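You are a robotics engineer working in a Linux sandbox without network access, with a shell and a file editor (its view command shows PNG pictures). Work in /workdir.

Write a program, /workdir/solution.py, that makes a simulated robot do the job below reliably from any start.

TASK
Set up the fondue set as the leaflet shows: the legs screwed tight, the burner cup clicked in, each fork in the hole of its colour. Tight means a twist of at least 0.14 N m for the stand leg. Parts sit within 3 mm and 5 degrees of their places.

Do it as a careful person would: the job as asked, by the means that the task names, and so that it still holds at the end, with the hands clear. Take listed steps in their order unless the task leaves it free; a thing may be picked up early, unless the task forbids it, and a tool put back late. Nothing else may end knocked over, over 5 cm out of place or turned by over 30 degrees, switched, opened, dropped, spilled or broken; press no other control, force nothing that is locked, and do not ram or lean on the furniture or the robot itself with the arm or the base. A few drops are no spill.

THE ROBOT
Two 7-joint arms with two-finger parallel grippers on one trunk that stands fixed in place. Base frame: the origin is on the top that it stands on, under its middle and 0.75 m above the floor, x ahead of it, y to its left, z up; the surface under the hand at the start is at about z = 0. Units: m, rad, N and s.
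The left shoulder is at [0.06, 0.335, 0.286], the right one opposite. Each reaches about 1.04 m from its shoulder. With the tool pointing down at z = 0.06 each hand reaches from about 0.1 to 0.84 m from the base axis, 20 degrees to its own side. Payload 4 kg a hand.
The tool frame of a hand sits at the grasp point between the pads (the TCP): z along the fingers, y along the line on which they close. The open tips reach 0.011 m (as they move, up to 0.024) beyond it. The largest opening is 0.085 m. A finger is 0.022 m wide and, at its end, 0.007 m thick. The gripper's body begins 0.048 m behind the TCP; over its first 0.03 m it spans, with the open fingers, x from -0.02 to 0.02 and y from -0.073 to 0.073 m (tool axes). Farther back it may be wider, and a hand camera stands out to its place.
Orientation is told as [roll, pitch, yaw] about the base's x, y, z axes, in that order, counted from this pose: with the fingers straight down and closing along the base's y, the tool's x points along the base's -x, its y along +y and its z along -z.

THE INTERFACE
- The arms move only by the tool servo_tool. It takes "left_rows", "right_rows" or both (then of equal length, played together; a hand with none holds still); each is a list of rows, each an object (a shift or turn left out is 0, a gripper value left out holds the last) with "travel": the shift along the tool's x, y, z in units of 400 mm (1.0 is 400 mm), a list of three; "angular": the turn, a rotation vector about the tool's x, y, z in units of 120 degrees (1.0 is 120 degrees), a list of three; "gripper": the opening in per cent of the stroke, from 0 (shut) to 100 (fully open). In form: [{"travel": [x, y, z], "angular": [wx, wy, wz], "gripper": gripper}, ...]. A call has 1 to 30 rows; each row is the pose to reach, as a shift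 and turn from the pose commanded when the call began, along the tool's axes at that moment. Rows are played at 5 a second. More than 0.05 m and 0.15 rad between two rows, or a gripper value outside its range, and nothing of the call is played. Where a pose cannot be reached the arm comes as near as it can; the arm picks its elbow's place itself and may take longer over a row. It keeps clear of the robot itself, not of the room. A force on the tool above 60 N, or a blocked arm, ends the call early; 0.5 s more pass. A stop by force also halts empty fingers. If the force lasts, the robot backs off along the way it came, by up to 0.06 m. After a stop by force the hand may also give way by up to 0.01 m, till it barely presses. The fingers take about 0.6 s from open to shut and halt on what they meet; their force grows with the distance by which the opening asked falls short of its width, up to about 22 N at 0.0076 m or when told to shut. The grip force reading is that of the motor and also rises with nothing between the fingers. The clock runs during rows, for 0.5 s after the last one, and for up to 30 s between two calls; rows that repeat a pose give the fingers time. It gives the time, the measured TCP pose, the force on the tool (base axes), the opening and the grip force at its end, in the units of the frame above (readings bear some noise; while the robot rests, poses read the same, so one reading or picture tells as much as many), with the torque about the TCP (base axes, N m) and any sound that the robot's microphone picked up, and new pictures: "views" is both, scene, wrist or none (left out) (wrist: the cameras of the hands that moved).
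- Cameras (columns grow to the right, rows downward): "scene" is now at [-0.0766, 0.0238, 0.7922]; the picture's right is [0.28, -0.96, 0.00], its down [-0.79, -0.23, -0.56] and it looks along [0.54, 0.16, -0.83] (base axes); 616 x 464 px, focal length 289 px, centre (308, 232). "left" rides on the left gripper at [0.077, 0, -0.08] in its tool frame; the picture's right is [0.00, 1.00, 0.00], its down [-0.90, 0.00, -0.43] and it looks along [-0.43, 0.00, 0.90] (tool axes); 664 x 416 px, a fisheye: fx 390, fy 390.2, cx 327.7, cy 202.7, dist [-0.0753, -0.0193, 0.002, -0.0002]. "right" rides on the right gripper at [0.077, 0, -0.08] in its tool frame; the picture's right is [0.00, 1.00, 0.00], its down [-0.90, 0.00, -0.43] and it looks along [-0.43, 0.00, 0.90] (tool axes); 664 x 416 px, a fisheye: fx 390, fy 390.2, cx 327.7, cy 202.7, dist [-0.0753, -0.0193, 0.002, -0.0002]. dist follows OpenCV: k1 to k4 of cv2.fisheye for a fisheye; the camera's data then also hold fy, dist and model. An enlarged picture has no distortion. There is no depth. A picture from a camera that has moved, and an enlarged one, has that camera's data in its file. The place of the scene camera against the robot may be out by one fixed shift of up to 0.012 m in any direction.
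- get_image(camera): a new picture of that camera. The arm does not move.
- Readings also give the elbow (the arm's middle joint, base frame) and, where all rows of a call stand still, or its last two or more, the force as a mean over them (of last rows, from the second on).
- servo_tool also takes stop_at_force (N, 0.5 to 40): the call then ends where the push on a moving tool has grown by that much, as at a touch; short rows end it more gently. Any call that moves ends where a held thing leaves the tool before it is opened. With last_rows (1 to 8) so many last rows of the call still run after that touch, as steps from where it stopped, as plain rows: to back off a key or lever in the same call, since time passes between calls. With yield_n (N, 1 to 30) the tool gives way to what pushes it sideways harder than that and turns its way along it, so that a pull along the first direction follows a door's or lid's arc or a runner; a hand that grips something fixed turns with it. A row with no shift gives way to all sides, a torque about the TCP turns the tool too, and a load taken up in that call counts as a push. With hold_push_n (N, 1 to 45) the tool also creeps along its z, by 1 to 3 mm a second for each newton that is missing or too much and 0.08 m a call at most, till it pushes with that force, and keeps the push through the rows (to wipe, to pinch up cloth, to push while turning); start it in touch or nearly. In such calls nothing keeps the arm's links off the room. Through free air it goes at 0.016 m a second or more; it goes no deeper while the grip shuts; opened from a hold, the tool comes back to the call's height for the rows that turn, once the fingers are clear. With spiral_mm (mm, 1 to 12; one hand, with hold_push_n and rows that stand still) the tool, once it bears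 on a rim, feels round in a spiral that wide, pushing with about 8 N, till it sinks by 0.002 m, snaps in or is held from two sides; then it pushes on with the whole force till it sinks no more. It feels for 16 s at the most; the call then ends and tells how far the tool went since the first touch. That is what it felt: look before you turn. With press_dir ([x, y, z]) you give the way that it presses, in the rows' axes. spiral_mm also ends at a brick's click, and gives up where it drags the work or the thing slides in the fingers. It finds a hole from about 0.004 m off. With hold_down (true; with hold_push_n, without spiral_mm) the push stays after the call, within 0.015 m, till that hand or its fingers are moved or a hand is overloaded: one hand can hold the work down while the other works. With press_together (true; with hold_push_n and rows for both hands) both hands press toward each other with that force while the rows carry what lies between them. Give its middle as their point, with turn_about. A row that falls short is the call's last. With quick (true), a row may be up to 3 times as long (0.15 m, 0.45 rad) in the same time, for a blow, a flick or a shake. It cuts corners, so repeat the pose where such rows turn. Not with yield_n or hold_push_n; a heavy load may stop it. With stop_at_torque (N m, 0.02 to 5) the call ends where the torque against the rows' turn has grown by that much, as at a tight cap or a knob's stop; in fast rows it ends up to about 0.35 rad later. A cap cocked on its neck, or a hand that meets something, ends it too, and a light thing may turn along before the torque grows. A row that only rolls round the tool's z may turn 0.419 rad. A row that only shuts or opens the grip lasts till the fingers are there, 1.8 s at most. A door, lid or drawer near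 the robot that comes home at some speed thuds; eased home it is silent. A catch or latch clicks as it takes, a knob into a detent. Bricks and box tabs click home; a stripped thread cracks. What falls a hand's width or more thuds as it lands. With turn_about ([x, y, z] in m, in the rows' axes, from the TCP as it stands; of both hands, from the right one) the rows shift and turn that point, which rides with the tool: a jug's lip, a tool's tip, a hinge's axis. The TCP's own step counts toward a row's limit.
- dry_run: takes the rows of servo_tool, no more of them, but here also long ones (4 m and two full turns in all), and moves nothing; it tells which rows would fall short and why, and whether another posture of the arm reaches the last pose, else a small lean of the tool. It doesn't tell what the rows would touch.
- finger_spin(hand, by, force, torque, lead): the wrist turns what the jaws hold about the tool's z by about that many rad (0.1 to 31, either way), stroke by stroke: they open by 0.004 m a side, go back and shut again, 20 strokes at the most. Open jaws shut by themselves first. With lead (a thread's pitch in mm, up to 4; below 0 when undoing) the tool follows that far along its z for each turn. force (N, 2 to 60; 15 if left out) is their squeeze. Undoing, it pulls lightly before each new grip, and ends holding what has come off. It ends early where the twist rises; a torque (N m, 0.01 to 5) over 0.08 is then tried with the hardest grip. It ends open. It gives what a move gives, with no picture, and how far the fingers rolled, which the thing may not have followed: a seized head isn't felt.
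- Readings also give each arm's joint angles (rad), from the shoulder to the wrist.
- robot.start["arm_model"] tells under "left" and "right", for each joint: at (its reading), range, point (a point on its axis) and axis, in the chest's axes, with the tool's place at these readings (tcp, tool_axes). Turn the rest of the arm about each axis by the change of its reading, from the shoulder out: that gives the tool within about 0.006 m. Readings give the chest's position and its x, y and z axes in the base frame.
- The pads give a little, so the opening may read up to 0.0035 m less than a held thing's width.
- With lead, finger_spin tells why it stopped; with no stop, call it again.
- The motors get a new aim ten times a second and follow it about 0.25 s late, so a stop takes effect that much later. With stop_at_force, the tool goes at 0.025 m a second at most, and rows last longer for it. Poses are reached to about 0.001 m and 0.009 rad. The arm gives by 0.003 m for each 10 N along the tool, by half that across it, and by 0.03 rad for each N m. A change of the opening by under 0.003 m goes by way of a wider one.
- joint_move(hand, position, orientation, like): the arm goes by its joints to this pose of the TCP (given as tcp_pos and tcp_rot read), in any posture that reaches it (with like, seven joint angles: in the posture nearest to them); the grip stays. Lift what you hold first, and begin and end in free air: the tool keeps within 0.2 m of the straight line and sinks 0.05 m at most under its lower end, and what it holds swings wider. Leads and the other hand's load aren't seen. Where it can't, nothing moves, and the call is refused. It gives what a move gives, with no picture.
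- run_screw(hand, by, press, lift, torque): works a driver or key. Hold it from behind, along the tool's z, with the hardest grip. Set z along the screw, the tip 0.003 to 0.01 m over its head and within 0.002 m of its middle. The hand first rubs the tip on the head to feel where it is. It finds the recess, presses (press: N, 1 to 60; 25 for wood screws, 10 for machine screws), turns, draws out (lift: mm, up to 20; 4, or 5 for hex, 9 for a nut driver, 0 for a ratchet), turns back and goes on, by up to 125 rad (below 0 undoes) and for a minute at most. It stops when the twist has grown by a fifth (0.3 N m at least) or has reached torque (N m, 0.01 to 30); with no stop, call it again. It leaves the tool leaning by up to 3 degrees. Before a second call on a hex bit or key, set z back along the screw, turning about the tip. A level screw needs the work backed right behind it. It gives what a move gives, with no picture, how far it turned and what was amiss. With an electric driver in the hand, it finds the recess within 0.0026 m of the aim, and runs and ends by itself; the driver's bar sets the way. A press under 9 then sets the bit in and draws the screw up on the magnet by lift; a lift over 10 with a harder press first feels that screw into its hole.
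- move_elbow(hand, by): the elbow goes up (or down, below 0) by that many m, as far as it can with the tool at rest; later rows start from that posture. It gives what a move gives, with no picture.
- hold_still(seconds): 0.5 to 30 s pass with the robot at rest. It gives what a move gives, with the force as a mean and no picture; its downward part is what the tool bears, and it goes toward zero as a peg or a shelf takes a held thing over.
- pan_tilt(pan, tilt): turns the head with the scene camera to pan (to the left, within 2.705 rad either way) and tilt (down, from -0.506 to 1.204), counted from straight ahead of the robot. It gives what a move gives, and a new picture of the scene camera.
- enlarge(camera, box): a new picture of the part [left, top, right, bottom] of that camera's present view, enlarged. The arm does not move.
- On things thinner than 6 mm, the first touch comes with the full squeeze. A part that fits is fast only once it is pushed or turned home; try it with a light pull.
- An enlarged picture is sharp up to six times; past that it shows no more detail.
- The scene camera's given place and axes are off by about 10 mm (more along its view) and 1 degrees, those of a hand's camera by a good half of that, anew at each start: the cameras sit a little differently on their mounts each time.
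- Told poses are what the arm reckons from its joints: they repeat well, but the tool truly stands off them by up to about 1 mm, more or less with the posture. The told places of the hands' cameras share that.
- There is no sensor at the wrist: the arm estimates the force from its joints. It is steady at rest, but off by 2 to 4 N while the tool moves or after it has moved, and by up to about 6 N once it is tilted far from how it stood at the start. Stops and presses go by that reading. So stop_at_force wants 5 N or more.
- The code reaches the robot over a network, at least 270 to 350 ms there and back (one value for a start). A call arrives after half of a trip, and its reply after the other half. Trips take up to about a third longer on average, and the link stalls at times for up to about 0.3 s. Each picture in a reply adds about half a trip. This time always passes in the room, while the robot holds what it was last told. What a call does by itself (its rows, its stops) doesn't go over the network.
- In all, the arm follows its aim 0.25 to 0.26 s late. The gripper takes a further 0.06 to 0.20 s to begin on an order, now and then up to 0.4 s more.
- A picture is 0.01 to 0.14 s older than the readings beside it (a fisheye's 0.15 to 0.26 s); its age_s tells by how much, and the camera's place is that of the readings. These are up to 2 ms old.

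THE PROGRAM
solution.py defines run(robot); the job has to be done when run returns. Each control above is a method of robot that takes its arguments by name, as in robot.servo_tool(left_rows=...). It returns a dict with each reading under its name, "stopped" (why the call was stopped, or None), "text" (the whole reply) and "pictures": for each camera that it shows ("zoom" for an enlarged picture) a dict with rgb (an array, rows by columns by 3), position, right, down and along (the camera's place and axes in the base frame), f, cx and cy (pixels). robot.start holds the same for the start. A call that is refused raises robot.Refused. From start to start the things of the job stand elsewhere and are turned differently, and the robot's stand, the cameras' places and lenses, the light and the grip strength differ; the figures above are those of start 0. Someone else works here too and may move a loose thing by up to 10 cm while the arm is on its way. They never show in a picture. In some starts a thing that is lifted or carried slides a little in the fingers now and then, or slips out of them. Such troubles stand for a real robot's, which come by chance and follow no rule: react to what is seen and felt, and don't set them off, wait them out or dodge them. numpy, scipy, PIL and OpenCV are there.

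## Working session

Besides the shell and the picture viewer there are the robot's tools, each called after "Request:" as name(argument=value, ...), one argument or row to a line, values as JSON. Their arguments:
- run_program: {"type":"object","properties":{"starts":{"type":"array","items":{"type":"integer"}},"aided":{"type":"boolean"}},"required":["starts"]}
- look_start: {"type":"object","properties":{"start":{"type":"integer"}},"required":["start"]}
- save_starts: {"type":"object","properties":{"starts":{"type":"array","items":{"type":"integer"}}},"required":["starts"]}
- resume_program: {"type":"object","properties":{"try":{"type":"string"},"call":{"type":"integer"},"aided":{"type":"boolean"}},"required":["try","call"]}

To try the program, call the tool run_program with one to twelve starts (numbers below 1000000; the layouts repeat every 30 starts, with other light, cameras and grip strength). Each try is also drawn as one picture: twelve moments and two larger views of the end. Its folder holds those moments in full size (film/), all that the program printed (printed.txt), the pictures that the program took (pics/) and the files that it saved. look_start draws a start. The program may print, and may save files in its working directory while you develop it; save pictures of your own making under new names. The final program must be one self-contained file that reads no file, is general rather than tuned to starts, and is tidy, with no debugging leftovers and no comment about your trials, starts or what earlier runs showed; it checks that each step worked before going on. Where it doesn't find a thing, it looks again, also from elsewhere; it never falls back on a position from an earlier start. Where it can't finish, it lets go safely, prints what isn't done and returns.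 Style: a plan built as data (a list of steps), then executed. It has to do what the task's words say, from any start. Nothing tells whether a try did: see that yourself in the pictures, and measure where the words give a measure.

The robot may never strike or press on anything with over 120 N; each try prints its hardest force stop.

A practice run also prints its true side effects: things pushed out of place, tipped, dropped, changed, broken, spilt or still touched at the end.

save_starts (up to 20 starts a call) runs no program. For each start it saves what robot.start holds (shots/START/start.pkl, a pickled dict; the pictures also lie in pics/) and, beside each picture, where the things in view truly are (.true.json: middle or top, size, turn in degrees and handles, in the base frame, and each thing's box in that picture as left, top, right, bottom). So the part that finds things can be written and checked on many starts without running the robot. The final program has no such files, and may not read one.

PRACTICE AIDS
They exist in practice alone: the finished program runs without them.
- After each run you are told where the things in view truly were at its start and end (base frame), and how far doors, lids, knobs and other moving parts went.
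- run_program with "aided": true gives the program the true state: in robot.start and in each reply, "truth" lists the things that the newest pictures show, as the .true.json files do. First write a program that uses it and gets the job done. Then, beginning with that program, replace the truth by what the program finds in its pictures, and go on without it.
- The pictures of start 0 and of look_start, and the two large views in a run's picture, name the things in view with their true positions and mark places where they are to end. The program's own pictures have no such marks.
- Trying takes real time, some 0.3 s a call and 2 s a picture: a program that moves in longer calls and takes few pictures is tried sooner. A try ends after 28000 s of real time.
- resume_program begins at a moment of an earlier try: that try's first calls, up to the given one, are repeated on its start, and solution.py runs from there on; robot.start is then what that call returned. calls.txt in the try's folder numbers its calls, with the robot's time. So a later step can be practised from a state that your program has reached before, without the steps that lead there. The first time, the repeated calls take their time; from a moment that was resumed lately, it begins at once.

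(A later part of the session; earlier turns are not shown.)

```bash
cd /workdir; cat src/a2_outline.py src/c_vision.py
```

```text
# ------------------------------------------------------------------------------ outlines

RIDGE, GROOVE, CONTOUR = 0, 1, 2    # an edge shows where either, both or just one of its faces does


class Outline:
    """Edge points of a shape. Each row: point, direction, the two faces' normals, sort of edge."""

    def __init__(self, rows):
        self.rows = np.asarray(rows, float).reshape(-1, 13)

    def __add__(self, other):
        return Outline(np.vstack([self.rows, other.rows]))

    def at(self, pose):
        rows = self.rows.copy()
        rows[:, :12] = (rows[:, :12].reshape(-1, 3) @ pose[:3, :3].T).reshape(-1, 12)
        rows[:, :3] += pose[:3, 3]
        return Outline(rows)

    def facing(self, eye):
        """The rows of the edges that face an eye."""
        sight = unit(eye - self.rows[:, :3])
        a, b = (sight * self.rows[:, 6:9]).sum(1), (sight * self.rows[:, 9:12]).sum(1)
        shown = [np.maximum(a, b) > 0.12, np.minimum(a, b) > 0.12, a * b < 0]
        return self.rows[np.choose(self.rows[:, 12].astype(int), shown)]


NO_OUTLINE = Outline([])


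def turned(*profile, ridges=RIDGE):
    """The outline of a body of revolution. The profile (radius, height; in mm) runs out along the
    underside, up the outside and in over the top; its first and last corners give no edge."""
    profile = np.array(profile) / 1000
    runs = unit(np.diff(profile, axis=0))
    normals = np.c_[runs[:, 1], -runs[:, 0]]

    def swept(pair, angles):
        return np.c_[pair[0] * np.cos(angles), pair[0] * np.sin(angles), np.full(len(angles), pair[1])]

    rows = []
    for corner, before, after in zip(profile[1:-1], normals, normals[1:]):
        angles = around(12 + int(corner[0] * 800))
        bend = before[0] * after[1] - before[1] * after[0]
        sort = GROOVE if bend < -0.05 else CONTOUR if 0.05 < bend < 0.5 else ridges
        rows.append(np.c_[swept(corner, angles), swept((1, 0), angles + math.pi / 2),
                          swept(before, angles), swept(after, angles), np.full(len(angles), sort)])
    angles, half = around(40), math.pi / 40
    for start, end, run, normal in zip(profile, profile[1:], runs, normals):
        count = int(np.linalg.norm(end - start) / 0.004) if normal[0] > 0.7 else 0
        for k in (np.arange(count) + 0.5) / max(count, 1):
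            rows.append(np.c_[swept(start + k * (end - start), angles), swept(run, angles),
                              swept(normal, angles - half), swept(normal, angles + half), np.full(40, CONTOUR)])
    return Outline(np.vstack(rows))


def repeated(outline, poses):
    return sum((outline.at(pose) for pose in poses), NO_OUTLINE)


def straight(a, b, one, other, count, sort=RIDGE):
    """A straight edge between two faces with the given normals."""
    a, b = np.array(a, float), np.array(b, float)
    return Outline([[*(a + k * (b - a)), *unit(b - a), *one, *other, sort] for k in (np.arange(count) + 0.5) / count])


def rectangle(xs, ys, height, inset, count):
    """The straight parts of the edges round a level face."""
    edges = [straight((x, ys[0] + inset, height), (x, ys[1] - inset, height), Z, side * X, count)
             for x, side in zip(xs, (-1, 1))]
    edges += [straight((xs[0] + inset, y, height), (xs[1] - inset, y, height), Z, side * Y, count)
              for y, side in zip(ys, (-1, 1))]
    return sum(edges, NO_OUTLINE)


def bar(xs, ys, zs):
    """The contours along the sides of a bar that runs along x."""
    return sum((straight((xs[0], y, z), (xs[1], y, z), a * Y, b * Z, 2 + int(250 * (xs[1] - xs[0])), CONTOUR)
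                for y, a in zip(ys, (-1, 1)) for z, b in zip(zs, (-1, 1))), NO_OUTLINE)


def finger_outline(opening):
    """The finger pads as the hand's camera sees them, in tool axes."""
    tip, root, edges = fingertip(opening), fingertip(opening) - PAD_LENGTH, []
    for side in (-1, 1):
        face, seam, back = (side * (opening / 2 + d) for d in (0, PAD_SEAM, PAD_THICKNESS))
        edges += [straight((0.011, y, root + 0.002), (0.011, y, tip - 0.006), X, X, 14) for y in (seam, back)]
        edges += [straight((-0.011, face, root + 0.002), (-0.011, face, tip - 0.006), -side * Y, -X, 14),
                  straight((0.011, seam + side * 0.0008, root), (0.011, back - side * 0.0008, root), X, X, 6),
                  straight((0.009, face, root), (-0.009, face, root), -side * Y, -side * Y, 8),
                  straight((PAD_NOSE[0], seam, tip - PAD_NOSE[1]), (PAD_NOSE[0], back, tip - PAD_NOSE[1]), X, X, 6)]
    return sum(edges, NO_OUTLINE)


def finger_solids(opening):
    """What the gripper hides from its camera, in tool axes."""
    half, tip = opening / 2, fingertip(opening)
    solids = [box((-0.021, 0.021), (-0.04, 0.04), (-0.07, -0.047))]
    for side in (-1, 1):
        knuckle, pin = (0, side * (half + 0.007), tip - 0.05), (0, side * (half + 0.026), tip - 0.051)
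        root, crank = (0, side * 0.013, -0.066), (0, side * (0.06 + half / 6), -0.075)
        solids += [box((-0.012, 0.012), (side * (half - 0.0005), side * (half + 0.014)), (tip - 0.05, tip + 0.0005))]
        for a, b, width in ((knuckle, root, 0.0135), (knuckle, pin, 0.008), (pin, crank, 0.008)):
            link = capsule(a, b, 0.007)
            solids.append(Solid(link.pose, (0, width, link.half[2]), skin=0.007))
    return solids


# ------------------------------------------------------------------------------ pictures

# Colours against the table's wood: log(red / green), log(blue / green), mean log brightness.
PALETTE = {
    "wood": [(0, 0, 0.1), (0, 0.02, -0.6)],
    "brown": [(0.17, 0.07, -0.6), (0.12, 0.12, -1.4)],
    "grey": [(-0.13, 0.24, -0.2), (-0.14, 0.26, 0.35)],
    "dark": [(-0.13, 0.26, -0.95), (-0.14, 0.28, -1.7)],
    "red": [(0.5, 0.08, -0.35), (0.89, 0.23, -0.55), (0.7, -0.26, -0.85), (1.05, -0.75, -1.4)],
    "yellow": [(0, -0.94, -0.2)],
    "green": [(-0.81, -0.29, -0.5)],
    "blue": [(-0.55, 0.85, -0.4), (-0.67, 0.53, 0)],
    "purple": [(0.35, 0.99, -0.35)],
}
CORNERS = np.array([(x, y, z) for x in (-1, 1) for y in (-1, 1) for z in (-1, 1)])


def camera_pose(picture):
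    axes = np.array([picture["right"], picture["down"], picture["along"]]).T
    return frame(picture["position"], Rotation.from_matrix(axes).as_matrix())


def sample(image, pixels):
    """The image's values at an array [row, column, 2] of pixel places."""
    return cv2.remap(image, np.ascontiguousarray(pixels, np.float32), None, cv2.INTER_LINEAR,
                     borderMode=cv2.BORDER_REPLICATE)


class Picture:
    """A picture without distortion, with the pose of what carried its camera."""

    def __init__(self, data, lens, carrier, opening=None):
        self.rgb, self.focal = data["rgb"], data["f"]
        self.centre = np.array([data["cx"], data["cy"]]) - 0.5
        self.size = np.array(self.rgb.shape[1::-1])
        self.lens, self.carrier, self.opening = lens, carrier, opening
        self.fingers = [] if opening is None else [solid.at(carrier) for solid in finger_solids(opening)]
        self.smooth = cv2.GaussianBlur(self.rgb.astype(np.float32) + 8, (0, 0), 0.8)
        self.field = self.labels = None

    @property
    def pose(self):
        return self.carrier @ self.lens.mount.pose

    def pixels(self, points):
        """Where points given in the camera's axes appear."""
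        return points[..., :2] * (self.focal / np.maximum(points[..., 2:], 0.01)) + self.centre

    def holds(self, pixels):
        return ((pixels > 3) & (pixels < self.size - 4)).all(-1)

    def spots(self, points):
        """Where points given in the base frame appear."""
        view = inverse(self.pose).astype(np.float32)
        return self.pixels(points.astype(np.float32) @ view[:3, :3].T + view[:3, 3])

    def share(self, paint, points):
        """For each row of points, the share that looks as the paint says; what is out of sight counts half."""
        if self.labels is None:
            tints = np.array([[1, -1, 0], [0, -1, 1], [0.1, 0.1, 0.1]], np.float32)
            shades = np.log((self.rgb + np.float32(8)) / (self.lens.wood + 8)) @ tints.T
            known = np.float32(np.vstack(list(PALETTE.values())) * [1, 1, 0.3])
            names = np.repeat(np.arange(len(PALETTE)), [len(v) for v in PALETTE.values()]).astype(np.uint8)
            self.labels = names[(shades @ (2 * known.T) - (known ** 2).sum(1)).argmax(2)]
            for solid in finger_solids(self.opening):
                corners = CORNERS * (np.array(solid.half) + solid.skin)
                hull = cv2.convexHull(self.spots(apply(self.carrier @ solid.pose, corners)).astype(np.int32))
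                cv2.fillConvexPoly(self.labels, hull, len(PALETTE))
        pixels = self.spots(points)
        columns, rows = np.moveaxis(np.clip(pixels + 0.5, 0, self.size - 1).astype(int), -1, 0)
        fits = np.array([(name in paint.colours) == paint.wanted for name in PALETTE] + [0.5])
        return np.where(self.holds(pixels), fits[self.labels[rows, columns]], 0.5).mean(-1)

    def edge_map(self, blur):
        """Edge strength (up to 1) times the cosine and sine of twice the edge's direction."""
        if self.field is None:
            across, down = (cv2.Sobel(np.sqrt(self.smooth), -1, *order, scale=4) for order in ((1, 0), (0, 1)))
            field = np.dstack([(down * down - across * across).sum(2), -2 * (across * down).sum(2)])
            self.field = field / (np.hypot(field[..., :1], field[..., 1:]) + 150)
        return cv2.GaussianBlur(self.field, (0, 0), max(blur, 0.8))

    def edges_near(self, pixels, normals, reach):
        """For each pixel the offset along its normal to the likeliest edge, and that edge's strength."""
        offsets = np.arange(-reach - 1, reach + 1.01, 0.5)
        lines = pixels[:, None] + offsets[:, None] * normals[:, None]
        beside = 1.5 * (normals[:, ::-1] * [1, -1])[:, None]
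        colours = sum(sample(self.smooth, lines + k * beside) for k in (-1, 0, 1)) / 3
        slope = np.linalg.norm(colours[:, 2:] - colours[:, :-2], axis=2)
        before, here, after, offsets = slope[:, :-2], slope[:, 1:-1], slope[:, 2:], offsets[2:-2]
        strength = 8 * here / np.sqrt(colours[:, 2:-2].mean(2)) * (here >= before) * (here > after)
        merit = np.sqrt(strength) * np.exp(-1.5 * (offsets / reach) ** 2)
        best = np.arange(len(pixels)), merit.argmax(1)
        bend = np.minimum(before[best] - 2 * here[best] + after[best], -1e-6)
        return offsets[best[1]] + 0.25 * (before[best] - after[best]) / bend, strength[best]


class Lens:
    """A camera, and where it sits on its carrier."""

    def __init__(self, link, name, carrier, spreads):
        self.link, self.name = link, name
        picture = link.robot.start["pictures"][name]
        self.data = {key: value for key, value in picture.items() if key != "rgb"}
        self.size = np.array(picture["rgb"].shape[1::-1])
        self.mount = Guess(inverse(carrier) @ camera_pose(picture), spreads)
        self.wood = None    # the table's colour as this camera shows it

    def raw_pixels(self, spots):
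        """Where directions (x / z, y / z) fall in the camera's own picture."""
        data = self.data
        if data.get("model") == "fisheye":
            spots = cv2.fisheye.distortPoints(spots[None], np.eye(3), np.array(data["dist"], float))[0]
        return spots * data["f"] + [data["cx"], data["cy"]]

    def look(self, carrier, points, opening=None):
        """A picture enlarged round some points."""
        rays = apply(inverse(carrier @ self.mount.pose), points)
        spots = np.clip(rays[:, :2] / np.maximum(rays[:, 2:], 0.01), -1.2, 1.2)
        middle, half = (spots.max(0) + spots.min(0)) / 2, np.ptp(spots, axis=0) / 2
        if self.data.get("model") == "fisheye":
            half = max(half.max() * 1.08, 0.2) * np.array([1, 0.15])
        else:
            half = max((half / self.size).max() * 1.08, 1 / (12 * self.data["f"])) * self.size
        low, high = self.raw_pixels(np.array([middle - half, middle + half]))
        width = np.minimum(high - low, self.size)
        low = np.clip(low, 0, self.size - width)
        reply = self.link.call("enlarge", camera=self.name, box=[int(v) for v in (*low, *(low + width))])
        return Picture(reply["pictures"]["zoom"], self, carrier, opening)


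# ------------------------------------------------------------------------------ fitting outlines

FLAT = (0.02, 0.02, 0, 0, 0, 0.1)    # spreads of a thing that lies on the table
NEAR = (7, 5, 4, 3, 2)               # pixels within which edges are sought, round by round, for a close guess


class Guess:
    """A pose being refined: it may shift and turn about a pivot by about the given spreads."""

    def __init__(self, start, spreads, pivot=None):
        self.pivot = shift(*start[:3, 3]) if pivot is None else pivot
        self.rest = inverse(self.pivot) @ start
        self.spreads, self.values = np.array(spreads, float), np.zeros(6)

    @property
    def pose(self):
        return self.pivot @ twist(self.values) @ self.rest


def unhidden(points, eye, solids):
    """Which points an eye sees past some solids."""
    clear = np.ones(len(points), bool)
    if not solids or not len(points):
        return clear
    obstacles, lengths = Obstacles(solids), np.linalg.norm(eye - points, axis=1)
    middle = points.mean(0)
    way = obstacles.each(np.linspace(middle, eye, 12)).min(1)
    near = np.flatnonzero(way < np.linalg.norm(points - middle, axis=1).max() + lengths.max() / 20)
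    rays, gone = (eye - points) / lengths[:, None], np.full(len(points), 0.003)
    for _ in range(48 if len(near) else 0):
        open_ = np.flatnonzero(clear & (gone < lengths - 0.02))
        if not len(open_):
            break
        gaps = obstacles.each(points[open_] + gone[open_, None] * rays[open_], near).min(0)
        clear[open_] = gaps > -0.0004
        gone[open_] += np.maximum(gaps, 0) + 0.0015
    return clear


class Sighting:
    """A shape in a picture. body() gives its present pose in the base frame."""

    def __init__(self, picture, outline, body, solids=(), others=()):
        self.picture, self.outline, self.body = picture, outline, body
        self.solids, self.others = list(solids), list(others)
        self.choose()

    def camera(self):
        return self.picture.pose

    def choose(self):
        """Keep the edges that should show in the picture."""
        body, eye = self.body(), self.camera()[:3, 3]
        self.rows = self.outline.facing(apply(inverse(body), eye))
        self.facing = len(self.rows)
        self.rows = self.rows[self.picture.holds(self.pixels())]
        solids = [solid.at(body) for solid in self.solids] + self.others
        self.rows = self.rows[unhidden(apply(body, self.rows[:, :3]), eye, solids)]

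    def shown(self):
        return len(self.rows) / max(self.facing, 1)

    def pixels(self, along=0.0):
        view = inverse(self.camera()) @ self.body()
        return self.picture.pixels(apply(view, self.rows[:, :3] + along * self.rows[:, 3:6]))

    def measure(self, reach):
        """Look for each edge within so many pixels of where it should be."""
        pixels = self.pixels()
        self.normals = unit(self.pixels(1e-4) - pixels)[:, ::-1] * [1, -1]
        offsets, self.strengths = np.zeros((2, 0))
        if len(pixels):
            offsets, self.strengths = self.picture.edges_near(pixels, self.normals, reach)
        self.found = pixels + offsets[:, None] * self.normals

    def misses(self):
        return ((self.pixels() - self.found) * self.normals).sum(1)

    def support(self):
        """The share of the expected edges that the picture shows in their places."""
        self.measure(3)
        slack = 0.7 + 0.00025 * self.picture.focal / np.linalg.norm(self.body()[:3, 3] - self.camera()[:3, 3])
        return ((np.abs(self.misses()) < slack) & (self.strengths > 3)).sum() / max(len(self.rows), 25)

    def scores(self, shifts, step):
        """How well the edges fit with the body shifted by each of some vectors, a step apart."""
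        if len(self.rows) < 10:
            return np.zeros(len(shifts))
        camera, every = inverse(self.camera()), slice(None, None, 1 + len(self.rows) // 140)
        points = apply(camera @ self.body(), self.rows[every, :3])
        along = unit(self.pixels(1e-4) - self.pixels())[every]
        doubled = np.c_[along[:, 0] ** 2 - along[:, 1] ** 2, 2 * along[:, 0] * along[:, 1]].astype(np.float32)
        field = self.picture.edge_map(0.45 * step * self.picture.focal / max(points[:, 2].mean(), 0.05))
        pixels = self.picture.pixels(np.float32(points) + np.float32(shifts @ camera[:3, :3].T)[:, None])
        return np.einsum("snk,nk->s", sample(field, pixels), doubled) / len(doubled)


def refine(sightings, guesses, reaches):
    """Adjust the guesses till the outlines lie on the pictures' edges."""
    free = [(guess, k) for guess in guesses for k in np.flatnonzero(guess.spreads)]
    for stage, reach in enumerate(reaches):
        for sighting in sightings:
            if stage == len(reaches) - 2:
                sighting.choose()
            sighting.measure(reach)
        misses = np.concatenate([s.misses() for s in sightings])
        trust = np.concatenate([np.clip((s.strengths - 1.5) / 4, 0, 1) for s in sightings])
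        rates = []
        for guess, k in free:
            guess.values[k] += 1e-5
            rates.append((np.concatenate([s.misses() for s in sightings]) - misses) * guess.spreads[k] / 1e-5)
            guess.values[k] -= 1e-5
        rates, gone = np.array(rates), np.array([guess.values[k] / guess.spreads[k] for guess, k in free])
        change = np.zeros(len(free))
        for scale in reach * np.array([0.6, 0.4, 0.3, 0.25, 0.25]):
            weighted = rates * (0.5 * trust / (1 + ((misses + change @ rates) / scale) ** 2) ** 2)
            change = -np.linalg.solve(weighted @ rates.T + np.eye(len(free)), weighted @ misses + gone)
        for (guess, k), amount in zip(free, change):
            guess.values[k] += amount * guess.spreads[k]


def lattice(step, *spans):
    """Points a step apart, out to either side by each of some vectors."""
    points = np.zeros((1, 3))
    for span in spans:
        count = round(np.linalg.norm(span) / step)
        points = (points[:, None] + np.outer(np.arange(-count, count + 1) * step, unit(np.array(span)))).reshape(-1, 3)
    return points


def peaks(points, scores, spacing, count):
    """The best-scoring points that lie some way apart."""
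    scores, best = scores.copy(), []
    while len(best) < count and len(scores) and scores.max() > 0:
        best.append(scores.argmax())
        scores[np.linalg.norm(points - points[best[-1]], axis=1) < spacing] = 0
    return best


def read_marks(pictures, marks, pose):
    """The part's pose, moved so that its marks fit; None if the pictures do not show them."""
    poses = pose @ np.array(marks.moves)
    turned_back = poses[:, :3, :3].transpose(0, 2, 1)
    scores = np.max([np.prod([picture.share(paint, paint.points @ turned_back + poses[:, None, :3, 3])
                              for paint in marks.paint], axis=0) for picture in pictures], axis=0)
    plateau = (scores >= 0.85 * scores.max()) & (np.abs(np.arange(len(poses)) - scores.argmax()) < 12)
    return poses[round(np.flatnonzero(plateau).mean())] if scores.max() > 0.58 else None
```

```bash
cd /workdir; cat src/d_hand.py src/e_plan.py
```

```text
# ------------------------------------------------------------------------------ moving a hand

class Link:
    """Calls to the robot, its latest readings and the sounds that it has heard."""

    def __init__(self, robot):
        self.robot = robot
        self.readings, self.heard = robot.start, set()

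    def call(self, control, **arguments):
        try:
            reply = getattr(self.robot, control)(**arguments)
        except self.robot.Refused as refusal:
            raise Setback(f"{control} was refused: {refusal}") from None
        if "left_tcp_pos" in reply:
            self.readings = reply
        self.heard.update(str(reply.get("heard", "")).replace(",", " ").split())
        return reply


class Hand:
    """One arm with its gripper and camera."""

    def __init__(self, link, name):
        self.link, self.name = link, name
        start = link.robot.start
        self.arm = Arm(start["arm_model"][name], np.array(start["chest position"]))
        self.lens = Lens(link, name, self.pose, [0.005] * 3 + [0.01] * 3)
        self.chance = np.random.default_rng(0)

    def reading(self, key):
        return np.array(self.link.readings[f"{self.name}_{key}"])

    @property
    def pose(self):
        axes = Rotation.from_euler("xyz", self.reading("tcp_rot")).as_matrix()
        return frame(self.reading("tcp_pos"), axes) @ DOWN

    @property
    def posture(self):
        return self.reading("joint angles")

    @property
    def opening(self):
        return float(self.reading("opening"))

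    def solids(self, posture):
        """This arm as an obstacle for the other one."""
        points, _, tool = (a[0] for a in self.arm.forward(posture[None]))
        palm = apply(tool, [[0, 0, -0.06]])[0]
        return [capsule(points[1], points[3], 0.07), capsule(points[3], points[5], 0.07),
                capsule(points[5], palm, 0.07), Solid(shift(*palm), (0, 0, 0), skin=0.12)]

    def look(self, points):
        return self.lens.look(self.pose, points, self.opening)

    def look_wide(self):
        return self.look(apply(self.pose, [[0.16, y, 0.2] for y in (-0.19, 0.19)] + [[-0.15, 0, 0.2]]))

    # -- planning

    def options(self, poses, obstacles):
        """Postures for the first pose from which all poses are reached, and what each costs."""
        nothing = np.zeros((0, 7)), np.zeros(0)
        found = [self.arm.postures(pose) for pose in poses]
        if any(f is None for f in found):
            return nothing
        postures, links = np.array([f[0] for f in found]), np.array([f[1] for f in found])
        slack = self.arm.slack(postures).min(0)
        usable = (slack.min(-1) > 0.08) & (np.abs(postures - postures[0]).max((0, 3)) < 1.3)
        if not usable.any():
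            return nothing
        gaps = obstacles.gaps(links.reshape(-1, 4), 0.08).reshape(links.shape[:3]).min((0, 2))
        usable &= gaps > 0
        cost = (np.maximum(0.6 - slack[..., [0, 2, 4, 6]], 0).sum(-1) * 2
                + np.maximum(0.25 - slack[..., [1, 3, 5]], 0).sum(-1) * 3
                + np.abs(SWIVELS) * 0.7 + np.maximum(0.06 - gaps, 0) * 15
                + np.maximum(0.4 - np.abs(postures[..., 5]).min(0), 0) * 3)
        return postures[0][usable], cost[usable]

    def can_follow(self, posture, poses, obstacles):
        """Whether the arm goes through some poses well within its range, clear of things and with its wrist bent."""
        for pose in poses:
            posture = self.arm.settle(posture, pose)
            points = self.arm.forward(posture[None])[0]
            gap = obstacles.gaps(link_balls(self.arm.shoulder, points[:, 3], points[:, 5]).reshape(-1, 4)).min()
            if self.arm.slack(posture).min() < 0.15 or gap < 0.02 or abs(posture[5]) < 0.5:
                return False
        return True

    def margin(self, start, end, balls, obstacles, enough):
        """The least gap on the joints' straight way between two postures."""
        count = 1 + int(np.abs(end - start).max() / 0.05)
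        points, _, tools = self.arm.forward(np.linspace(start, end, count + 1))
        least = obstacles.gaps(link_balls(self.arm.shoulder, points[:, 3], points[:, 5]).reshape(-1, 4)).min()
        for k in np.argsort(np.abs(np.arange(count + 1) - count / 2)):
            if least < enough:
                break
            least = min(least, obstacles.gaps(carried(tools[k], balls)).min())
        return least

    def route(self, goal, balls, obstacles):
        """Postures to pass on a free way from the present posture to the goal."""
        start = self.posture
        need = min(0.02, *(self.margin(q, q, balls, obstacles, -1) - 0.003 for q in (start, goal)))

        def free(*postures):
            return all(self.margin(a, b, balls, obstacles, need) >= need for a, b in zip(postures, postures[1:]))

        if free(start, goal):
            return [goal]
        ends = self.arm.forward(np.array([start, goal]))[2]
        for height in (0.05, 0.1, 0.16):
            above = [self.arm.settle(q, raised(end, height)) for q, end in zip((start, goal), ends)]
            if self.arm.slack(np.array(above)).min() > 0.04:
                for way in ([above[0]], [above[1]], above):
                    if free(start, *way, goal):
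                        return way + [goal]
        for spread in np.linspace(0.1, 0.7, 400):
            detour = self.chance.normal(0, spread, 7) * [1, 1, 0.5, 1, 0.5, 0.5, 0.3]
            for way in ([(start + goal) / 2 + detour], [start + detour, goal + detour]):
                if self.arm.slack(np.array(way)).min() > 0.1 and free(way[0], way[-1]) and free(start, *way, goal):
                    return way + [goal]
        raise Setback(f"no free way for the {self.name} hand")

    # -- moving

    def swing(self, goal, depth=0):
        """Go to a posture by the joints, in pieces that keep the tool near a straight line."""
        start = self.posture
        tools = self.arm.forward(np.linspace(start, goal, 9))[2]
        places = tools[:, :3, 3]
        bow = np.linalg.norm(places - np.linspace(places[0], places[-1], 9), axis=1).max()
        sag = min(places[0, 2], places[-1, 2]) - places[:, 2].min()
        if depth >= 3 or (bow < 0.1 and sag < 0.025 and np.abs(goal - start).max() < 2.4):
            rpy = Rotation.from_matrix((tools[-1] @ DOWN)[:3, :3]).as_euler("xyz")
            try:
                reply = self.link.call("joint_move", hand=self.name, position=places[-1].tolist(),
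                                       orientation=rpy.tolist(), like=goal.tolist())
            except Setback:
                if depth >= 3:
                    raise
            else:
                if reply["stopped"]:
                    raise Setback(f"the {self.name} arm was stopped: {reply['stopped']}")
                return
        self.swing((start + goal) / 2, depth + 1)
        self.swing(goal, depth + 1)

    def travel(self, pose, posture, balls, obstacles):
        for via in self.route(self.arm.settle(posture, pose), balls, obstacles):
            self.swing(via)

    def rows(self, rows, **how):
        return self.link.call("servo_tool", **{f"{self.name}_rows": rows}, views="none", **how)

    def slide(self, goal, step=0.025, **how):
        """Move the tool in a straight line; the reply tells whether something stopped it."""
        while True:
            way = untwist(inverse(self.pose) @ goal)
            count = max(1, math.ceil(np.linalg.norm(way[:3]) / step), math.ceil(np.linalg.norm(way[3:]) / 0.1))
            rows = [{"travel": (way[:3] * k / count / 0.4).tolist(), "angular": (way[3:] * k / count / THIRD).tolist()}
                    for k in range(1, min(count, 30) + 1)]
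            reply = self.rows(rows, **how)
            if count <= 30 or reply["stopped"] or "out of reach" in reply["text"]:
                return reply

    def nudge(self, move):
        """Shift and turn the tool in its own axes, without undoing what it has given way."""
        self.slide(self.pose @ move)

    def go(self, goal, step=0.025, **how):
        """Move in a straight line through free air and make sure of arriving."""
        reply = self.slide(goal, step, **how)
        distance, angle = apart(self.pose, goal)
        if distance > 0.004 or angle > 0.03:
            raise Setback(f"the {self.name} hand fell short by {distance:.3f} m: {reply['stopped'] or 'no stop'}")

    def ease(self, goal, force):
        """Move slowly in a straight line near other things. False if one of them stopped the tool."""
        return not self.slide(goal, 0.005, stop_at_force=force)["stopped"] or apart(self.pose, goal)[0] < 0.003

    def steady(self, goal):
        """Go to a pose and trim away what the arm's sag leaves over."""
        self.go(goal)
        for _ in range(2):
            distance, angle = apart(self.pose, goal)
            if distance > 0.0003 or angle > 0.003:
                self.slide(goal)

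    def grip(self, opening):
        return self.rows([{"gripper": float(np.clip(100 * opening / STROKE, 0, 100))}])


# ------------------------------------------------------------------------------ choosing grasps

TRAVEL_HEIGHT = 0.125   # what is carried stays above this, and so above every loose part
SLAB = box((-2, 2), (-2, 2), (-1, TRAVEL_HEIGHT - 0.025))
NIP = 0.85              # how far the hand swings round a leg to tighten it: from any flat of its foot to the next
TILTS = (0.0, 0.2, -0.2, 0.38, -0.38, 0.55, -0.55, 0.75, -0.75)


@dataclass
class Choice:
    """A tool pose at a part, and the posture in which the hand waits near it."""
    cost: float
    hand: Hand
    tool: np.ndarray
    waiting: np.ndarray
    posture: np.ndarray


def backed(tool, least=0.09):
    """The tool drawn back along its axis, to where its camera sees what it worked on."""
    rise = max(-tool[2, 2], 0.5)
    return tool @ shift(z=-min(max(least, (TRAVEL_HEIGHT + 0.025 - tool[2, 3]) / rise), 0.16))


def between(a, b):
    return [frame(a[:3, 3] + k * (b[:3, 3] - a[:3, 3]), a[:3, :3]) for k in (0.12, 0.27, 0.45, 0.7, 1.0)]


def rise_from(kind, pose):
    """How far a part is lifted to be carried off, or held over its place."""
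    lowest = kind.points(pose)[:, 2].min()
    return max(TRAVEL_HEIGHT + 0.015 - lowest, kind.depth + 0.035 if lean(pose) < 1 else 0)


def rate(hand, tool, waiting, other, balls, obstacles):
    """Choices for a tool pose that is reached from one pose and left for another."""
    postures, costs = hand.options([waiting, tool, other], obstacles)
    if not len(costs):
        return []
    gap = 1.0
    for pose in [tool] + between(tool, waiting) + between(tool, other):
        gap = min(gap, obstacles.gaps(carried(pose, balls), 0.02).min())
        if gap < 0.001:
            return []
    costs = costs + 120 * max(0.014 - gap, 0)
    return [Choice(costs[k], hand, tool, waiting, postures[k]) for k in np.argsort(costs)[:8]]


def pick_choices(hand, part, hold, tool, obstacles):
    balls = gripper_balls(hold.width + hold.slack)
    own = Obstacles(part.solids() + [TABLE])
    if min(own.gaps(carried(pose, balls)).min() for pose in [tool] + between(tool, backed(tool))[:2]) < 0.0008:
        return []
    return rate(hand, tool, backed(tool), raised(tool, rise_from(part.kind, part.pose)), balls, obstacles)


def place_choices(hand, kind, tool, rise, obstacles):
    balls = gripper_balls(kind.hold.width + min(kind.hold.slack, 0.012))
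    return rate(hand, tool, raised(tool, rise), backed(tool), balls, obstacles)


def effort(postures, other):
    """What it costs to go from each of some postures to another."""
    way = np.abs(np.asarray(postures) - other)
    return 0.12 * way.max(-1) + 0.1 * way[..., :6].sum(-1)


def best_carry(hand, part, goals, obstacles, banned, limit):
    """The cheapest grasp, under a cost limit, with which the hand can bring the part to one of some poses."""
    best, known = None, {}
    rise = rise_from(part.kind, goals[0])
    for tilt in TILTS:
        for tool in grasps(part, part.kind.hold, tilt):
            extra = 3.0 * abs(tilt)
            if lean(part.pose) > 1:     # best held so that the camera looks down along it once it is upright
                extra = 2.0 * abs(tilt - 0.35) + 3.0 * abs(tool[2, 1]) + 3.0 * (tool[:3, 0] @ part.pose[:3, 2] < 0)
            if extra >= limit or any(hand is h and apart(tool, pose)[1] < 0.14 for h, pose in banned):
                continue
            picks = pick_choices(hand, part, part.kind.hold, tool, obstacles)
            if not picks or picks[0].cost + extra >= limit:
                continue
            places = []
            for end in goals:
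                pose = end @ inverse(part.pose) @ tool
                key = (np.round(pose, 3) + 0.0).tobytes()
                if key not in known:
                    known[key] = place_choices(hand, part.kind, pose, rise, obstacles)
                places += known[key]
            if not places:
                continue
            postures, costs = np.array([c.posture for c in places]), np.array([c.cost for c in places])
            for pick in picks:
                pick.cost += extra + effort(hand.posture, pick.posture) + (costs + effort(postures, pick.posture)).min()
                if pick.cost < limit:
                    best, limit = pick, pick.cost
    return best


def cheapest(choices, usable=bool):
    ranked = sorted(filter(None, choices), key=lambda choice: choice.cost + effort(choice.hand.posture, choice.posture))
    return next(filter(usable, ranked), None)


def best_place(hand, kind, held, goals, obstacles):
    """The cheapest way for the hand to bring the part that it holds to one of some poses."""
    rise = rise_from(kind, goals[0])
    return cheapest([choice for goal in goals
                     for choice in place_choices(hand, kind, goal @ inverse(held), rise, obstacles)])


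def best_spin(hand, part, obstacles):
    """The cheapest grasp along the part's axis in which the arm has room for rolling both ways."""
    def usable(choice):
        postures = hand.options([choice.tool @ turn(Z, roll) for roll in (0, -1, 1)], obstacles)[0]
        return len(postures) and np.abs(postures - choice.posture).max(1).min() < 0.6

    hold = part.kind.hold
    return cheapest([choice for tool in grasps(part, hold, 0.0)
                     for choice in pick_choices(hand, part, hold, tool, obstacles)], usable)


def swung(part, tool):
    """The poses through which the tool passes as it swings round a leg."""
    return [part.pose @ turn(Z, -angle) @ inverse(part.pose) @ tool for angle in np.linspace(0, NIP, 6)]


def best_nip(hand, part, obstacles):
    """The cheapest slanting grasp of a leg's foot in which the hand has room to swing round the leg."""
    def usable(choice):
        way = swung(part, choice.tool)
        gaps = [obstacles.gaps(carried(pose, gripper_balls(FOOT.width + FOOT.slack))).min() for pose in way]
        return min(gaps) > 0.003 and hand.can_follow(choice.posture, [choice.waiting, *way], obstacles)

    return cheapest([choice for tilt in (0.52, -0.52, 0.7, -0.7) for tool in grasps(part, FOOT, tilt)
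                     for choice in pick_choices(hand, part, FOOT, tool, obstacles)], usable)


def best_view(hand, target, distance, solids, seen_from=()):
    """The cheapest pose from which the hand's camera sees a point, from a new side if it can."""
    obstacles, balls, choices = Obstacles(solids + [SLAB]), gripper_balls(STROKE), []
    for tilt in (0.0, 0.25, -0.25, 0.5, -0.5, 0.75, -0.75):
        for yaw in around(12):
            tool = shift(*target) @ turn(Z, yaw) @ turn(Y, tilt) @ DOWN @ shift(z=-distance)
            extra = 2.5 * abs(tilt) + sum(3 * max(1.6 - apart(tool, other)[1], 0) for other in seen_from)
            if choices and extra > choices[0].cost:
                continue
            postures, costs = hand.options([tool], obstacles)
            if not len(costs) or obstacles.gaps(carried(tool, balls)).min() < 0.025:
                continue
            eye = (tool @ hand.lens.mount.pose)[:3, 3]
            costs = costs + extra + effort(postures, hand.posture) + 4 * ~unhidden(target[None] + 0.03 * Z, eye, solids)
            choices.append(Choice(costs.min(), hand, tool, tool, postures[costs.argmin()]))
            choices.sort(key=lambda choice: choice.cost)
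    return choices[0] if choices else None


def resting(hand, obstacles):
    """A pose high over the arm's own side of the table, where it is out of the other's way."""
    choices = []
    for roll in around(4):
        tool = shift(0.5, hand.arm.shoulder[1], 0.68) @ turn(Y, -1.0) @ turn(Z, roll) @ DOWN
        choices += [Choice(cost, hand, tool, tool, posture) for posture, cost in zip(*hand.options([tool], obstacles))]
    return cheapest(choices)
```

```bash
cd /workdir; cat src/f_bench.py
```

```text
# ------------------------------------------------------------------------------ what is on the table

class Bench:
    """Where the board, the leaflet and the parts are known to be."""

    def __init__(self, parts):
        self.board, self.leaflet = Part("board", BOARD), Part("leaflet", LEAFLET)
        self.parts, self.room = parts, []
        self.holes = {}     # for each kind of fork, the place of its hole on the board
        self.spent = []     # where forks have lain, and their rack may still be

    def solids(self, *without):
        things = [self.board, self.leaflet, *self.parts]
        return STAND + [solid for thing in things if thing not in without for solid in thing.solids()]

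    def sighting(self, picture, part, body):
        outline = part.kind.outline + part.kind.underside if part.fallen else part.kind.outline
        return Sighting(picture, outline, body, part.kind.solids, self.solids(part) + picture.fingers)

    def best_fit(self, picture, part, starts, spans, step):
        """The pose, shifted from one of some starts along the spans, whose edges fit best."""
        shifts, fits = lattice(step, *spans), []
        for start in starts:
            scores = self.sighting(picture, part, lambda: start).scores(shifts, step)
            fits.append((scores.max(), shift(*shifts[scores.argmax()]) @ start))
        return max(fits, key=lambda fit: fit[0])[1]

    def find_board(self, picture):
        """Find the board and the leaflet behind it in a picture of the head's camera."""
        starts = [shift(0.4, y) @ turn(Z, yaw) for y in (-0.3, 0, 0.3) for yaw in np.arange(-0.3, 0.31, 0.1)]
        board = Guess(self.best_fit(picture, self.board, starts, (0.18 * X, 0.16 * Y), 0.006), FLAT)
        sighting = self.sighting(picture, self.board, lambda: board.pose)
        refine([sighting], [board, picture.lens.mount], (5, 4, 3, 3, 2, 2))
        if sighting.support() < 0.7:
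            return False
        self.board.pose, self.room = board.pose, room(board.pose)
        starts = [board.pose @ shift(0.14, -0.03) @ turn(Z, yaw) for yaw in np.arange(-0.12, 0.13, 0.03)]
        leaflet = Guess(self.best_fit(picture, self.leaflet, starts, (0.04 * X, 0.14 * Y), 0.004), FLAT)
        sighting = self.sighting(picture, self.leaflet, lambda: leaflet.pose)
        refine([sighting], [leaflet], (4, 3, 2, 2))
        self.leaflet.pose = leaflet.pose
        return sighting.support() > 0.5

    def calibrate(self, pictures):
        """Fit the hands' cameras to their own fingers and to the board, and the board with them."""
        sightings, mounts = [], {picture.lens.mount: picture.lens.mount.values.copy() for picture in pictures}
        for picture in pictures:
            fingers = Sighting(picture, finger_outline(picture.opening), lambda tool=picture.carrier: tool)
            if not picture.lens.mount.values.any():
                shifts = lattice(0.0012, 0.011 * X, 0.011 * Y, 0.011 * Z)
                scores = fingers.scores(shifts @ picture.carrier[:3, :3].T, 0.0012)
                picture.lens.mount.values[:3] = -shifts[scores.argmax()]
                refine([fingers], [picture.lens.mount], (6, 6, 4, 3, 2, 2))
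            sightings.append(fingers)
        starts = [self.board.pose @ turn(Z, yaw) for yaw in np.arange(-0.06, 0.07, 0.02)]
        board = Guess(self.best_fit(pictures[-1], self.board, starts, (0.05 * X, 0.05 * Y), 0.002), FLAT)
        sightings += [self.sighting(picture, self.board, lambda: board.pose) for picture in pictures]
        refine(sightings, [board, *mounts], (10, 8, 6, 4, 3, 2, 2))
        if min(sighting.support() for sighting in sightings) < 0.48:
            for mount, values in mounts.items():
                mount.values = values
            return False
        self.leaflet.pose = board.pose @ inverse(self.board.pose) @ self.leaflet.pose
        self.board.pose, self.room = board.pose, room(board.pose)
        return True

    def read_holes(self, pictures):
        """Tell by the holes' colours which fork goes where; False if the pictures leave it in doubt."""
        for picture in pictures:
            self.take_white(picture)
        discs = apply(self.board.pose, np.array(HOLES)[:, None] + dots(10, 1000 * HOLDER_TOP, count=16))
        paints = [fork.rests[0].paint[0] for fork in FORKS]
        shares = np.max([[picture.share(paint, discs) for paint in paints] for picture in pictures], axis=0)
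        forks, holes = linear_sum_assignment(shares, maximize=True)
        self.holes = {FORKS[k]: HOLES[hole] for k, hole in zip(forks, holes)}
        return np.sort(shares[forks, holes])[1] > 0.6

    def move_board(self, pose):
        """The board has been seen at a pose; what is fitted to it goes along."""
        pose = shift(*pose[:2, 3]) @ turn(Z, heading(pose[:, 0]))
        for part in self.parts:
            if part.fitted:
                part.pose = pose @ inverse(self.board.pose) @ part.pose
        self.board.pose = pose

    def track_board(self, pictures):
        """The board's pose as these pictures show it, or None if they show that it is gone."""
        known, found, best = self.board.pose, None, 0.45
        if len(self.sighting(pictures[0], self.board, lambda: known).rows) < 40:
            return known
        for span, step, swing, doubt in ((0, 0.002, 0, 0), (0.016, 0.002, 0.06, 0.03), (0.11, 0.004, 0.3, 0.15)):
            starts = [known @ turn(Z, yaw) for yaw in np.arange(-swing, swing + 0.01, 0.03)]
            start = self.best_fit(pictures[0], self.board, starts, (span * X, span * Y), step)
            board = Guess(start, (0.003, 0.003, 0.0007, 0.002, 0.002, 0.01))
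            sightings = [self.sighting(picture, self.board, lambda: board.pose) for picture in pictures]
            refine(sightings, [board], (8, 6, 4, 3, 2))
            if (support := sightings[0].support() - doubt) > best:
                found, best = board.pose, support
            if best > 0.68:
                break
        if found is not None:
            self.move_board(found)
        return found

    # -- loose parts

    def table(self, picture, step):
        """Points of the table top and the board that lie in the picture, near enough to make things out."""
        points = apply(self.board.pose, [-0.07, -0.0425, 0]) + lattice(step, 0.38 * X, 0.6 * Y)
        on_board = (np.abs(apply(inverse(self.board.pose), points)[:, :2] - [0, -0.0425]) < [0.108, 0.142]).all(1)
        points[on_board, 2] = BOARD_TOP
        near = np.linalg.norm(points - picture.pose[:3, 3], axis=1) < 1.9e-3 * picture.focal
        return points[near & picture.holds(picture.spots(points))]

    def take_white(self, picture):
        """Learn from the bare table how the picture's camera shows colours."""
        points = self.table(picture, 0.02)
        points = points[(points[:, 2] < 0.01) & unhidden(points, picture.pose[:3, 3], self.solids() + picture.fingers)]
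        if len(points) > 100 or picture.lens.wood is None:
            picture.lens.wood = np.median(sample(picture.rgb, picture.spots(points)[None])[0], 0).astype(np.float32)

    def candidates(self, picture, part, count=4):
        """Poses on the table at which the picture shows the part's colours, each with its odds."""
        kind, others, found = part.kind, self.solids(part), []
        table = self.table(picture, 0.004)
        if part.lost_at is None:
            table = table[table[:, 2] < 0.01]
        for rest in kind.rests[:1 if part.lost_at is None else None]:
            core = apply(rest.pose, rest.paint[0].points)
            places = table[picture.share(rest.paint[0], table[:, None] + core) > 0.55]
            if not len(places):
                continue
            middles = places + core.mean(0)
            places = places[(Obstacles(others).gaps(np.c_[middles, np.zeros(len(middles))]) > 0.003)
                            & unhidden(middles, picture.pose[:3, 3], others + picture.fingers)]
            period = kind.period if lean(rest.pose) < 1 else 2 * math.pi
            poses = [turn(Z, yaw) @ rest.pose for yaw in np.arange(0, period + 0.01, 0.08)]
            scores = np.array([np.prod([picture.share(paint, places[:, None] + apply(pose, paint.points))
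                                        for paint in rest.paint], axis=0) for pose in poses])
            best = scores.max(0)
            for k in peaks(places, best, 0.025, count):
                plateau = (best > 0.85 * best[k]) & (np.linalg.norm(places - places[k], axis=1) < 0.025)
                k = np.linalg.norm(places - places[plateau].mean(0), axis=1).argmin()
                yaws = np.flatnonzero(scores[:, k] >= best[k])
                odds = 1.0 if rest is kind.rests[0] else 0.85
                found.append((best[k], odds, shift(*places[k]) @ poses[yaws[len(yaws) // 2]]))
        found.sort(key=lambda entry: -entry[0])
        return [(odds, pose) for score, odds, pose in found[:count] if score > max(0.2, 0.6 * found[0][0])]

    def fit(self, pictures, part, start, spreads, pivot=None, reaches=(20, 16, 12, 9, 6, 4, 3, 2)):
        """Lay a part's outline on some pictures. Returns how well it fits (0 to 1), and the part's pose."""
        guess = Guess(start, spreads, pivot)
        sightings = [self.sighting(picture, part, lambda: guess.pose) for picture in pictures]
        refine(sightings, [guess], reaches)
        return max(sighting.support() for sighting in sightings), guess.pose

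    def judge(self, picture, part, start):
        """How sure the picture makes it (0 to 1) that the part is near a pose, and where."""
        middle = shift(*apply(start, [0, 0, part.kind.waist or 0]))
        yaws = (0, -0.025, 0.025, -0.05, 0.05) if lean(start) > 1 else (0,)
        starts = [middle @ turn(Z, yaw) @ inverse(middle) @ start for yaw in yaws]
        pose = self.best_fit(picture, part, starts, (0.01 * X, 0.01 * Y), 0.002)
        shares = [self.sighting(picture, part, lambda: pose).shown()]
        if shares[0] < 0.3:
            return 0.0, start
        support, pose = self.fit([picture], part, pose, FLAT, reaches=NEAR)
        if part.kind.marks and support > 0.3:
            if (marked := read_marks([picture], part.kind.marks, pose)) is None:
                shares.append(0.55)
            elif (other := self.fit([picture], part, marked, FLAT, reaches=NEAR))[0] > support - part.kind.marks.weight:
                support, pose = other
        if start[2, 3] < 0.04:
            shares += [picture.share(paint, apply(pose, paint.points)) for paint in part.kind.rest_like(start).paint]
        return support * np.prod(np.minimum(np.array(shares) / 0.7, 1)), pose

    def search(self, picture, parts):
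        """Look for some parts in a picture, the large ones first, and keep the surest finds."""
        self.take_white(picture)
        for part in sorted(parts, key=lambda part: (-part.kind.bulk(), part.sure)):
            for odds, start in self.candidates(picture, part):
                sure, pose = self.judge(picture, part, start)
                if odds * sure > max(part.sure, 0.55):
                    part.sure, part.pose = odds * sure, pose

    def review(self, picture, wanted):
        """Check that a wanted part, and the loose ones in full view, are still in their places."""
        self.take_white(picture)
        for part in self.parts:
            if part.pose is None or (part.fitted and part is not wanted):
                continue
            near = np.linalg.norm(part.middle() - picture.pose[:3, 3]) < 0.4
            if part is wanted or (near and self.sighting(picture, part, lambda: part.pose).shown() > 0.85):
                sure, pose = self.judge(picture, part, part.pose)
                if sure > 0.4:
                    part.sure, part.pose = sure, pose
                elif part is wanted or sure < 0.25:
                    part.lose()
        self.search(picture, [part for part in self.parts
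                              if part.pose is None or (part is wanted and part.kind in FORKS)])

    def pinpoint(self, picture, part):
        """Measure a part from close by; False if it is not where it was."""
        spreads = (0.002, 0.002, 0.002, 0.01, 0.01, 0.02) if lean(part.pose) > 1 else (0.002, 0.002, 0, 0, 0, 0.02)
        support, pose = self.fit([picture], part, part.pose, spreads, shift(*part.middle()))
        if support > 0.4:
            part.pose = pose
        return support > 0.4

    # -- parts that have fallen

    def tumbles(self, pictures, part, near, step=0.004):
        """Poses round a point at which all pictures show the part's colour, each with shifts that do as well."""
        core, counts = part.kind.core, np.array([85, 85, 57])
        grid = (np.moveaxis(np.indices(counts), 0, -1) - counts // 2 * [1, 1, 0]) * step + near
        hull = np.mean([picture.share(core, grid[..., None, :]) for picture in pictures], axis=0) ** 2
        hull[hull > 0.3] *= Obstacles(self.solids(part)).gaps(np.c_[grid[hull > 0.3], 0 * hull[hull > 0.3]]) > -0.001
        hull = np.uint8(250 / len(core.points) * hull * (1 - 0.7 * uniform_filter(hull, 25)))
        hull[..., -1] = 0
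        poses = [turn(Z, k * 2.4) @ turn(X, math.acos(height)) @ shift(*-core.points.mean(0))
                 for k, height in enumerate(np.linspace(-1, 1, 260))]
        maps = []
        for pose in poses:
            offsets = np.round(apply(pose, core.points) / step).astype(int)
            maps.append(sum(np.roll(hull, -offset, (0, 1, 2)) for offset in offsets))
            maps[-1][..., :max(round(-part.kind.points(pose)[:, 2].min() / step) - 1, 0)] = 0
        grid, maps = grid.reshape(-1, 3), np.reshape(maps, (len(poses), -1))
        best = maps.max(0)
        for peak in peaks(grid, best, 0.04, 4):
            close = np.flatnonzero(np.linalg.norm(grid - grid[peak], axis=1) < 0.03)
            for pose, scores in zip(poses, maps[:, close]):
                if scores.max() > max(0.8 * best[peak], 0.6 * best.max(), 90):
                    places = grid[close[scores > 0.8 * scores.max()]]
                    yield shift(*places.mean(0)) @ pose, places - places.mean(0)

    def weigh(self, pictures, part, start):
        """How well a part that rests near some pose fits two of the pictures at least, and its pose."""
        spreads = 0.004, 0.004, 0.004, 0.1, 0.1, 0.1
        pose = self.fit(pictures, part, start, spreads, shift(*part.kind.points(start).mean(0)), (8, 6, 5, 4, 3, 2))[1]
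        if part.kind.period:
            starts = [pose @ turn(Z, angle) for angle in np.arange(0, part.kind.period, 0.05)]
            pose = self.best_fit(pictures[0], part, starts, (), 0.002)
        elif part.kind.marks and (marked := read_marks(pictures, part.kind.marks, pose)) is not None:
            pose = marked
        pose = self.fit(pictures, part, pose, spreads, shift(*part.kind.points(pose).mean(0)), NEAR)[1]
        sightings = [self.sighting(picture, part, lambda: pose) for picture in pictures]
        supports = sorted(sighting.support() * min(sighting.shown() / 0.5, 1) for sighting in sightings)
        gap = Obstacles(self.solids(part) + [TABLE]).gaps(carried(pose, part.kind.balls())).min()
        return np.mean(supports[-2:]) - 30 * max(-gap - 0.003, 0), pose

    def locate(self, pictures, part, near):
        """Look for a part that may rest any way and on anything, in pictures from several sides of a point."""
        part.fallen, fits = True, []
        for start, shifts in self.tumbles(pictures, part, near):
            scores = sum(self.sighting(picture, part, lambda: start).scores(shifts, 0.004) for picture in pictures)
            fits.append((scores.max(), shift(*shifts[scores.argmax()]) @ start))
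        starts = [pose for _, pose in sorted(fits, key=lambda fit: -fit[0])[:24]]
        starts += [] if part.pose is None else [part.pose]
        sure, pose = max([(0.0, None)] + [self.weigh(pictures, part, start) for start in starts], key=lambda fit: fit[0])
        part.sure, part.pose = (sure, pose) if sure > 0.6 else (0.0, None)
        return sure, pose

    # -- parts in the hand and in their places

    def in_hand(self, pictures, part, held):
        """The pose of a held part in the tool's axes, or None if the pictures do not show it."""
        pads, start = pictures[0].carrier @ shift(z=0.012), pictures[0].carrier @ held
        spreads = 0.002, 0.0005, 0.002, 0.02, 0.03, 0.02
        for searched in (False, True):
            support, pose = self.fit(pictures, part, start, spreads, pads)
            if support > 0.5:
                turned = [pose @ turn(Z, yaw) for yaw in (-0.045, 0.045) if part.kind.marks and part.kind.period]
                fits = [(support + 0.03, pose)] + [self.fit(pictures, part, other, spreads, pads) for other in turned]
                return inverse(pictures[0].carrier) @ max(fits, key=lambda fit: fit[0])[1]
            if not searched:
                starts = [pads @ turn(Y, angle) @ inverse(pads) @ start for angle in np.arange(-0.6, 0.61, 0.04)]
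                start = self.best_fit(pictures[0], part, starts, 0.03 * pads[:3, [0, 2]].T, 0.0015)
        return None

    def sits(self, pictures, part, place, leeway):
        """Whether the pictures show the part in its place on the board. Its pose is set as they show it."""
        board = self.track_board(pictures)
        if board is None:
            raise Setback("the board is not where it was")
        kind, spreads = part.kind, (0.002, 0.002, 0.0015, 0.03, 0.03, 0.05)
        start = goal = kind.turned_like(board @ place, part.pose)
        part.fitted = False
        for searched in (False, True):
            support, pose = self.fit(pictures, part, start, spreads)
            if support > 0.5 and kind.marks and kind.period:
                if (marked := read_marks(pictures, kind.marks, pose)) is None:
                    return False
                support, pose = self.fit(pictures, part, marked, spreads)
            if support > 0.5:
                distance, angle = apart(pose, kind.turned_like(goal, pose))
                part.sure, part.fitted = 1.0, distance < leeway and angle < 0.06
                part.pose = kind.turned_like(self.board.pose @ place, goal) if part.fitted else pose
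                break
            if not searched:
                starts = [raised(goal, height) @ turn(Z, yaw) for height in (0, 0.005, 0.01, 0.015)
                          for yaw in (np.arange(-0.3, 0.31, 0.06) if kind.period else [0])]
                start = self.best_fit(pictures[0], part, starts, (0.015 * X, 0.015 * Y), 0.0015)
        return part.fitted
```

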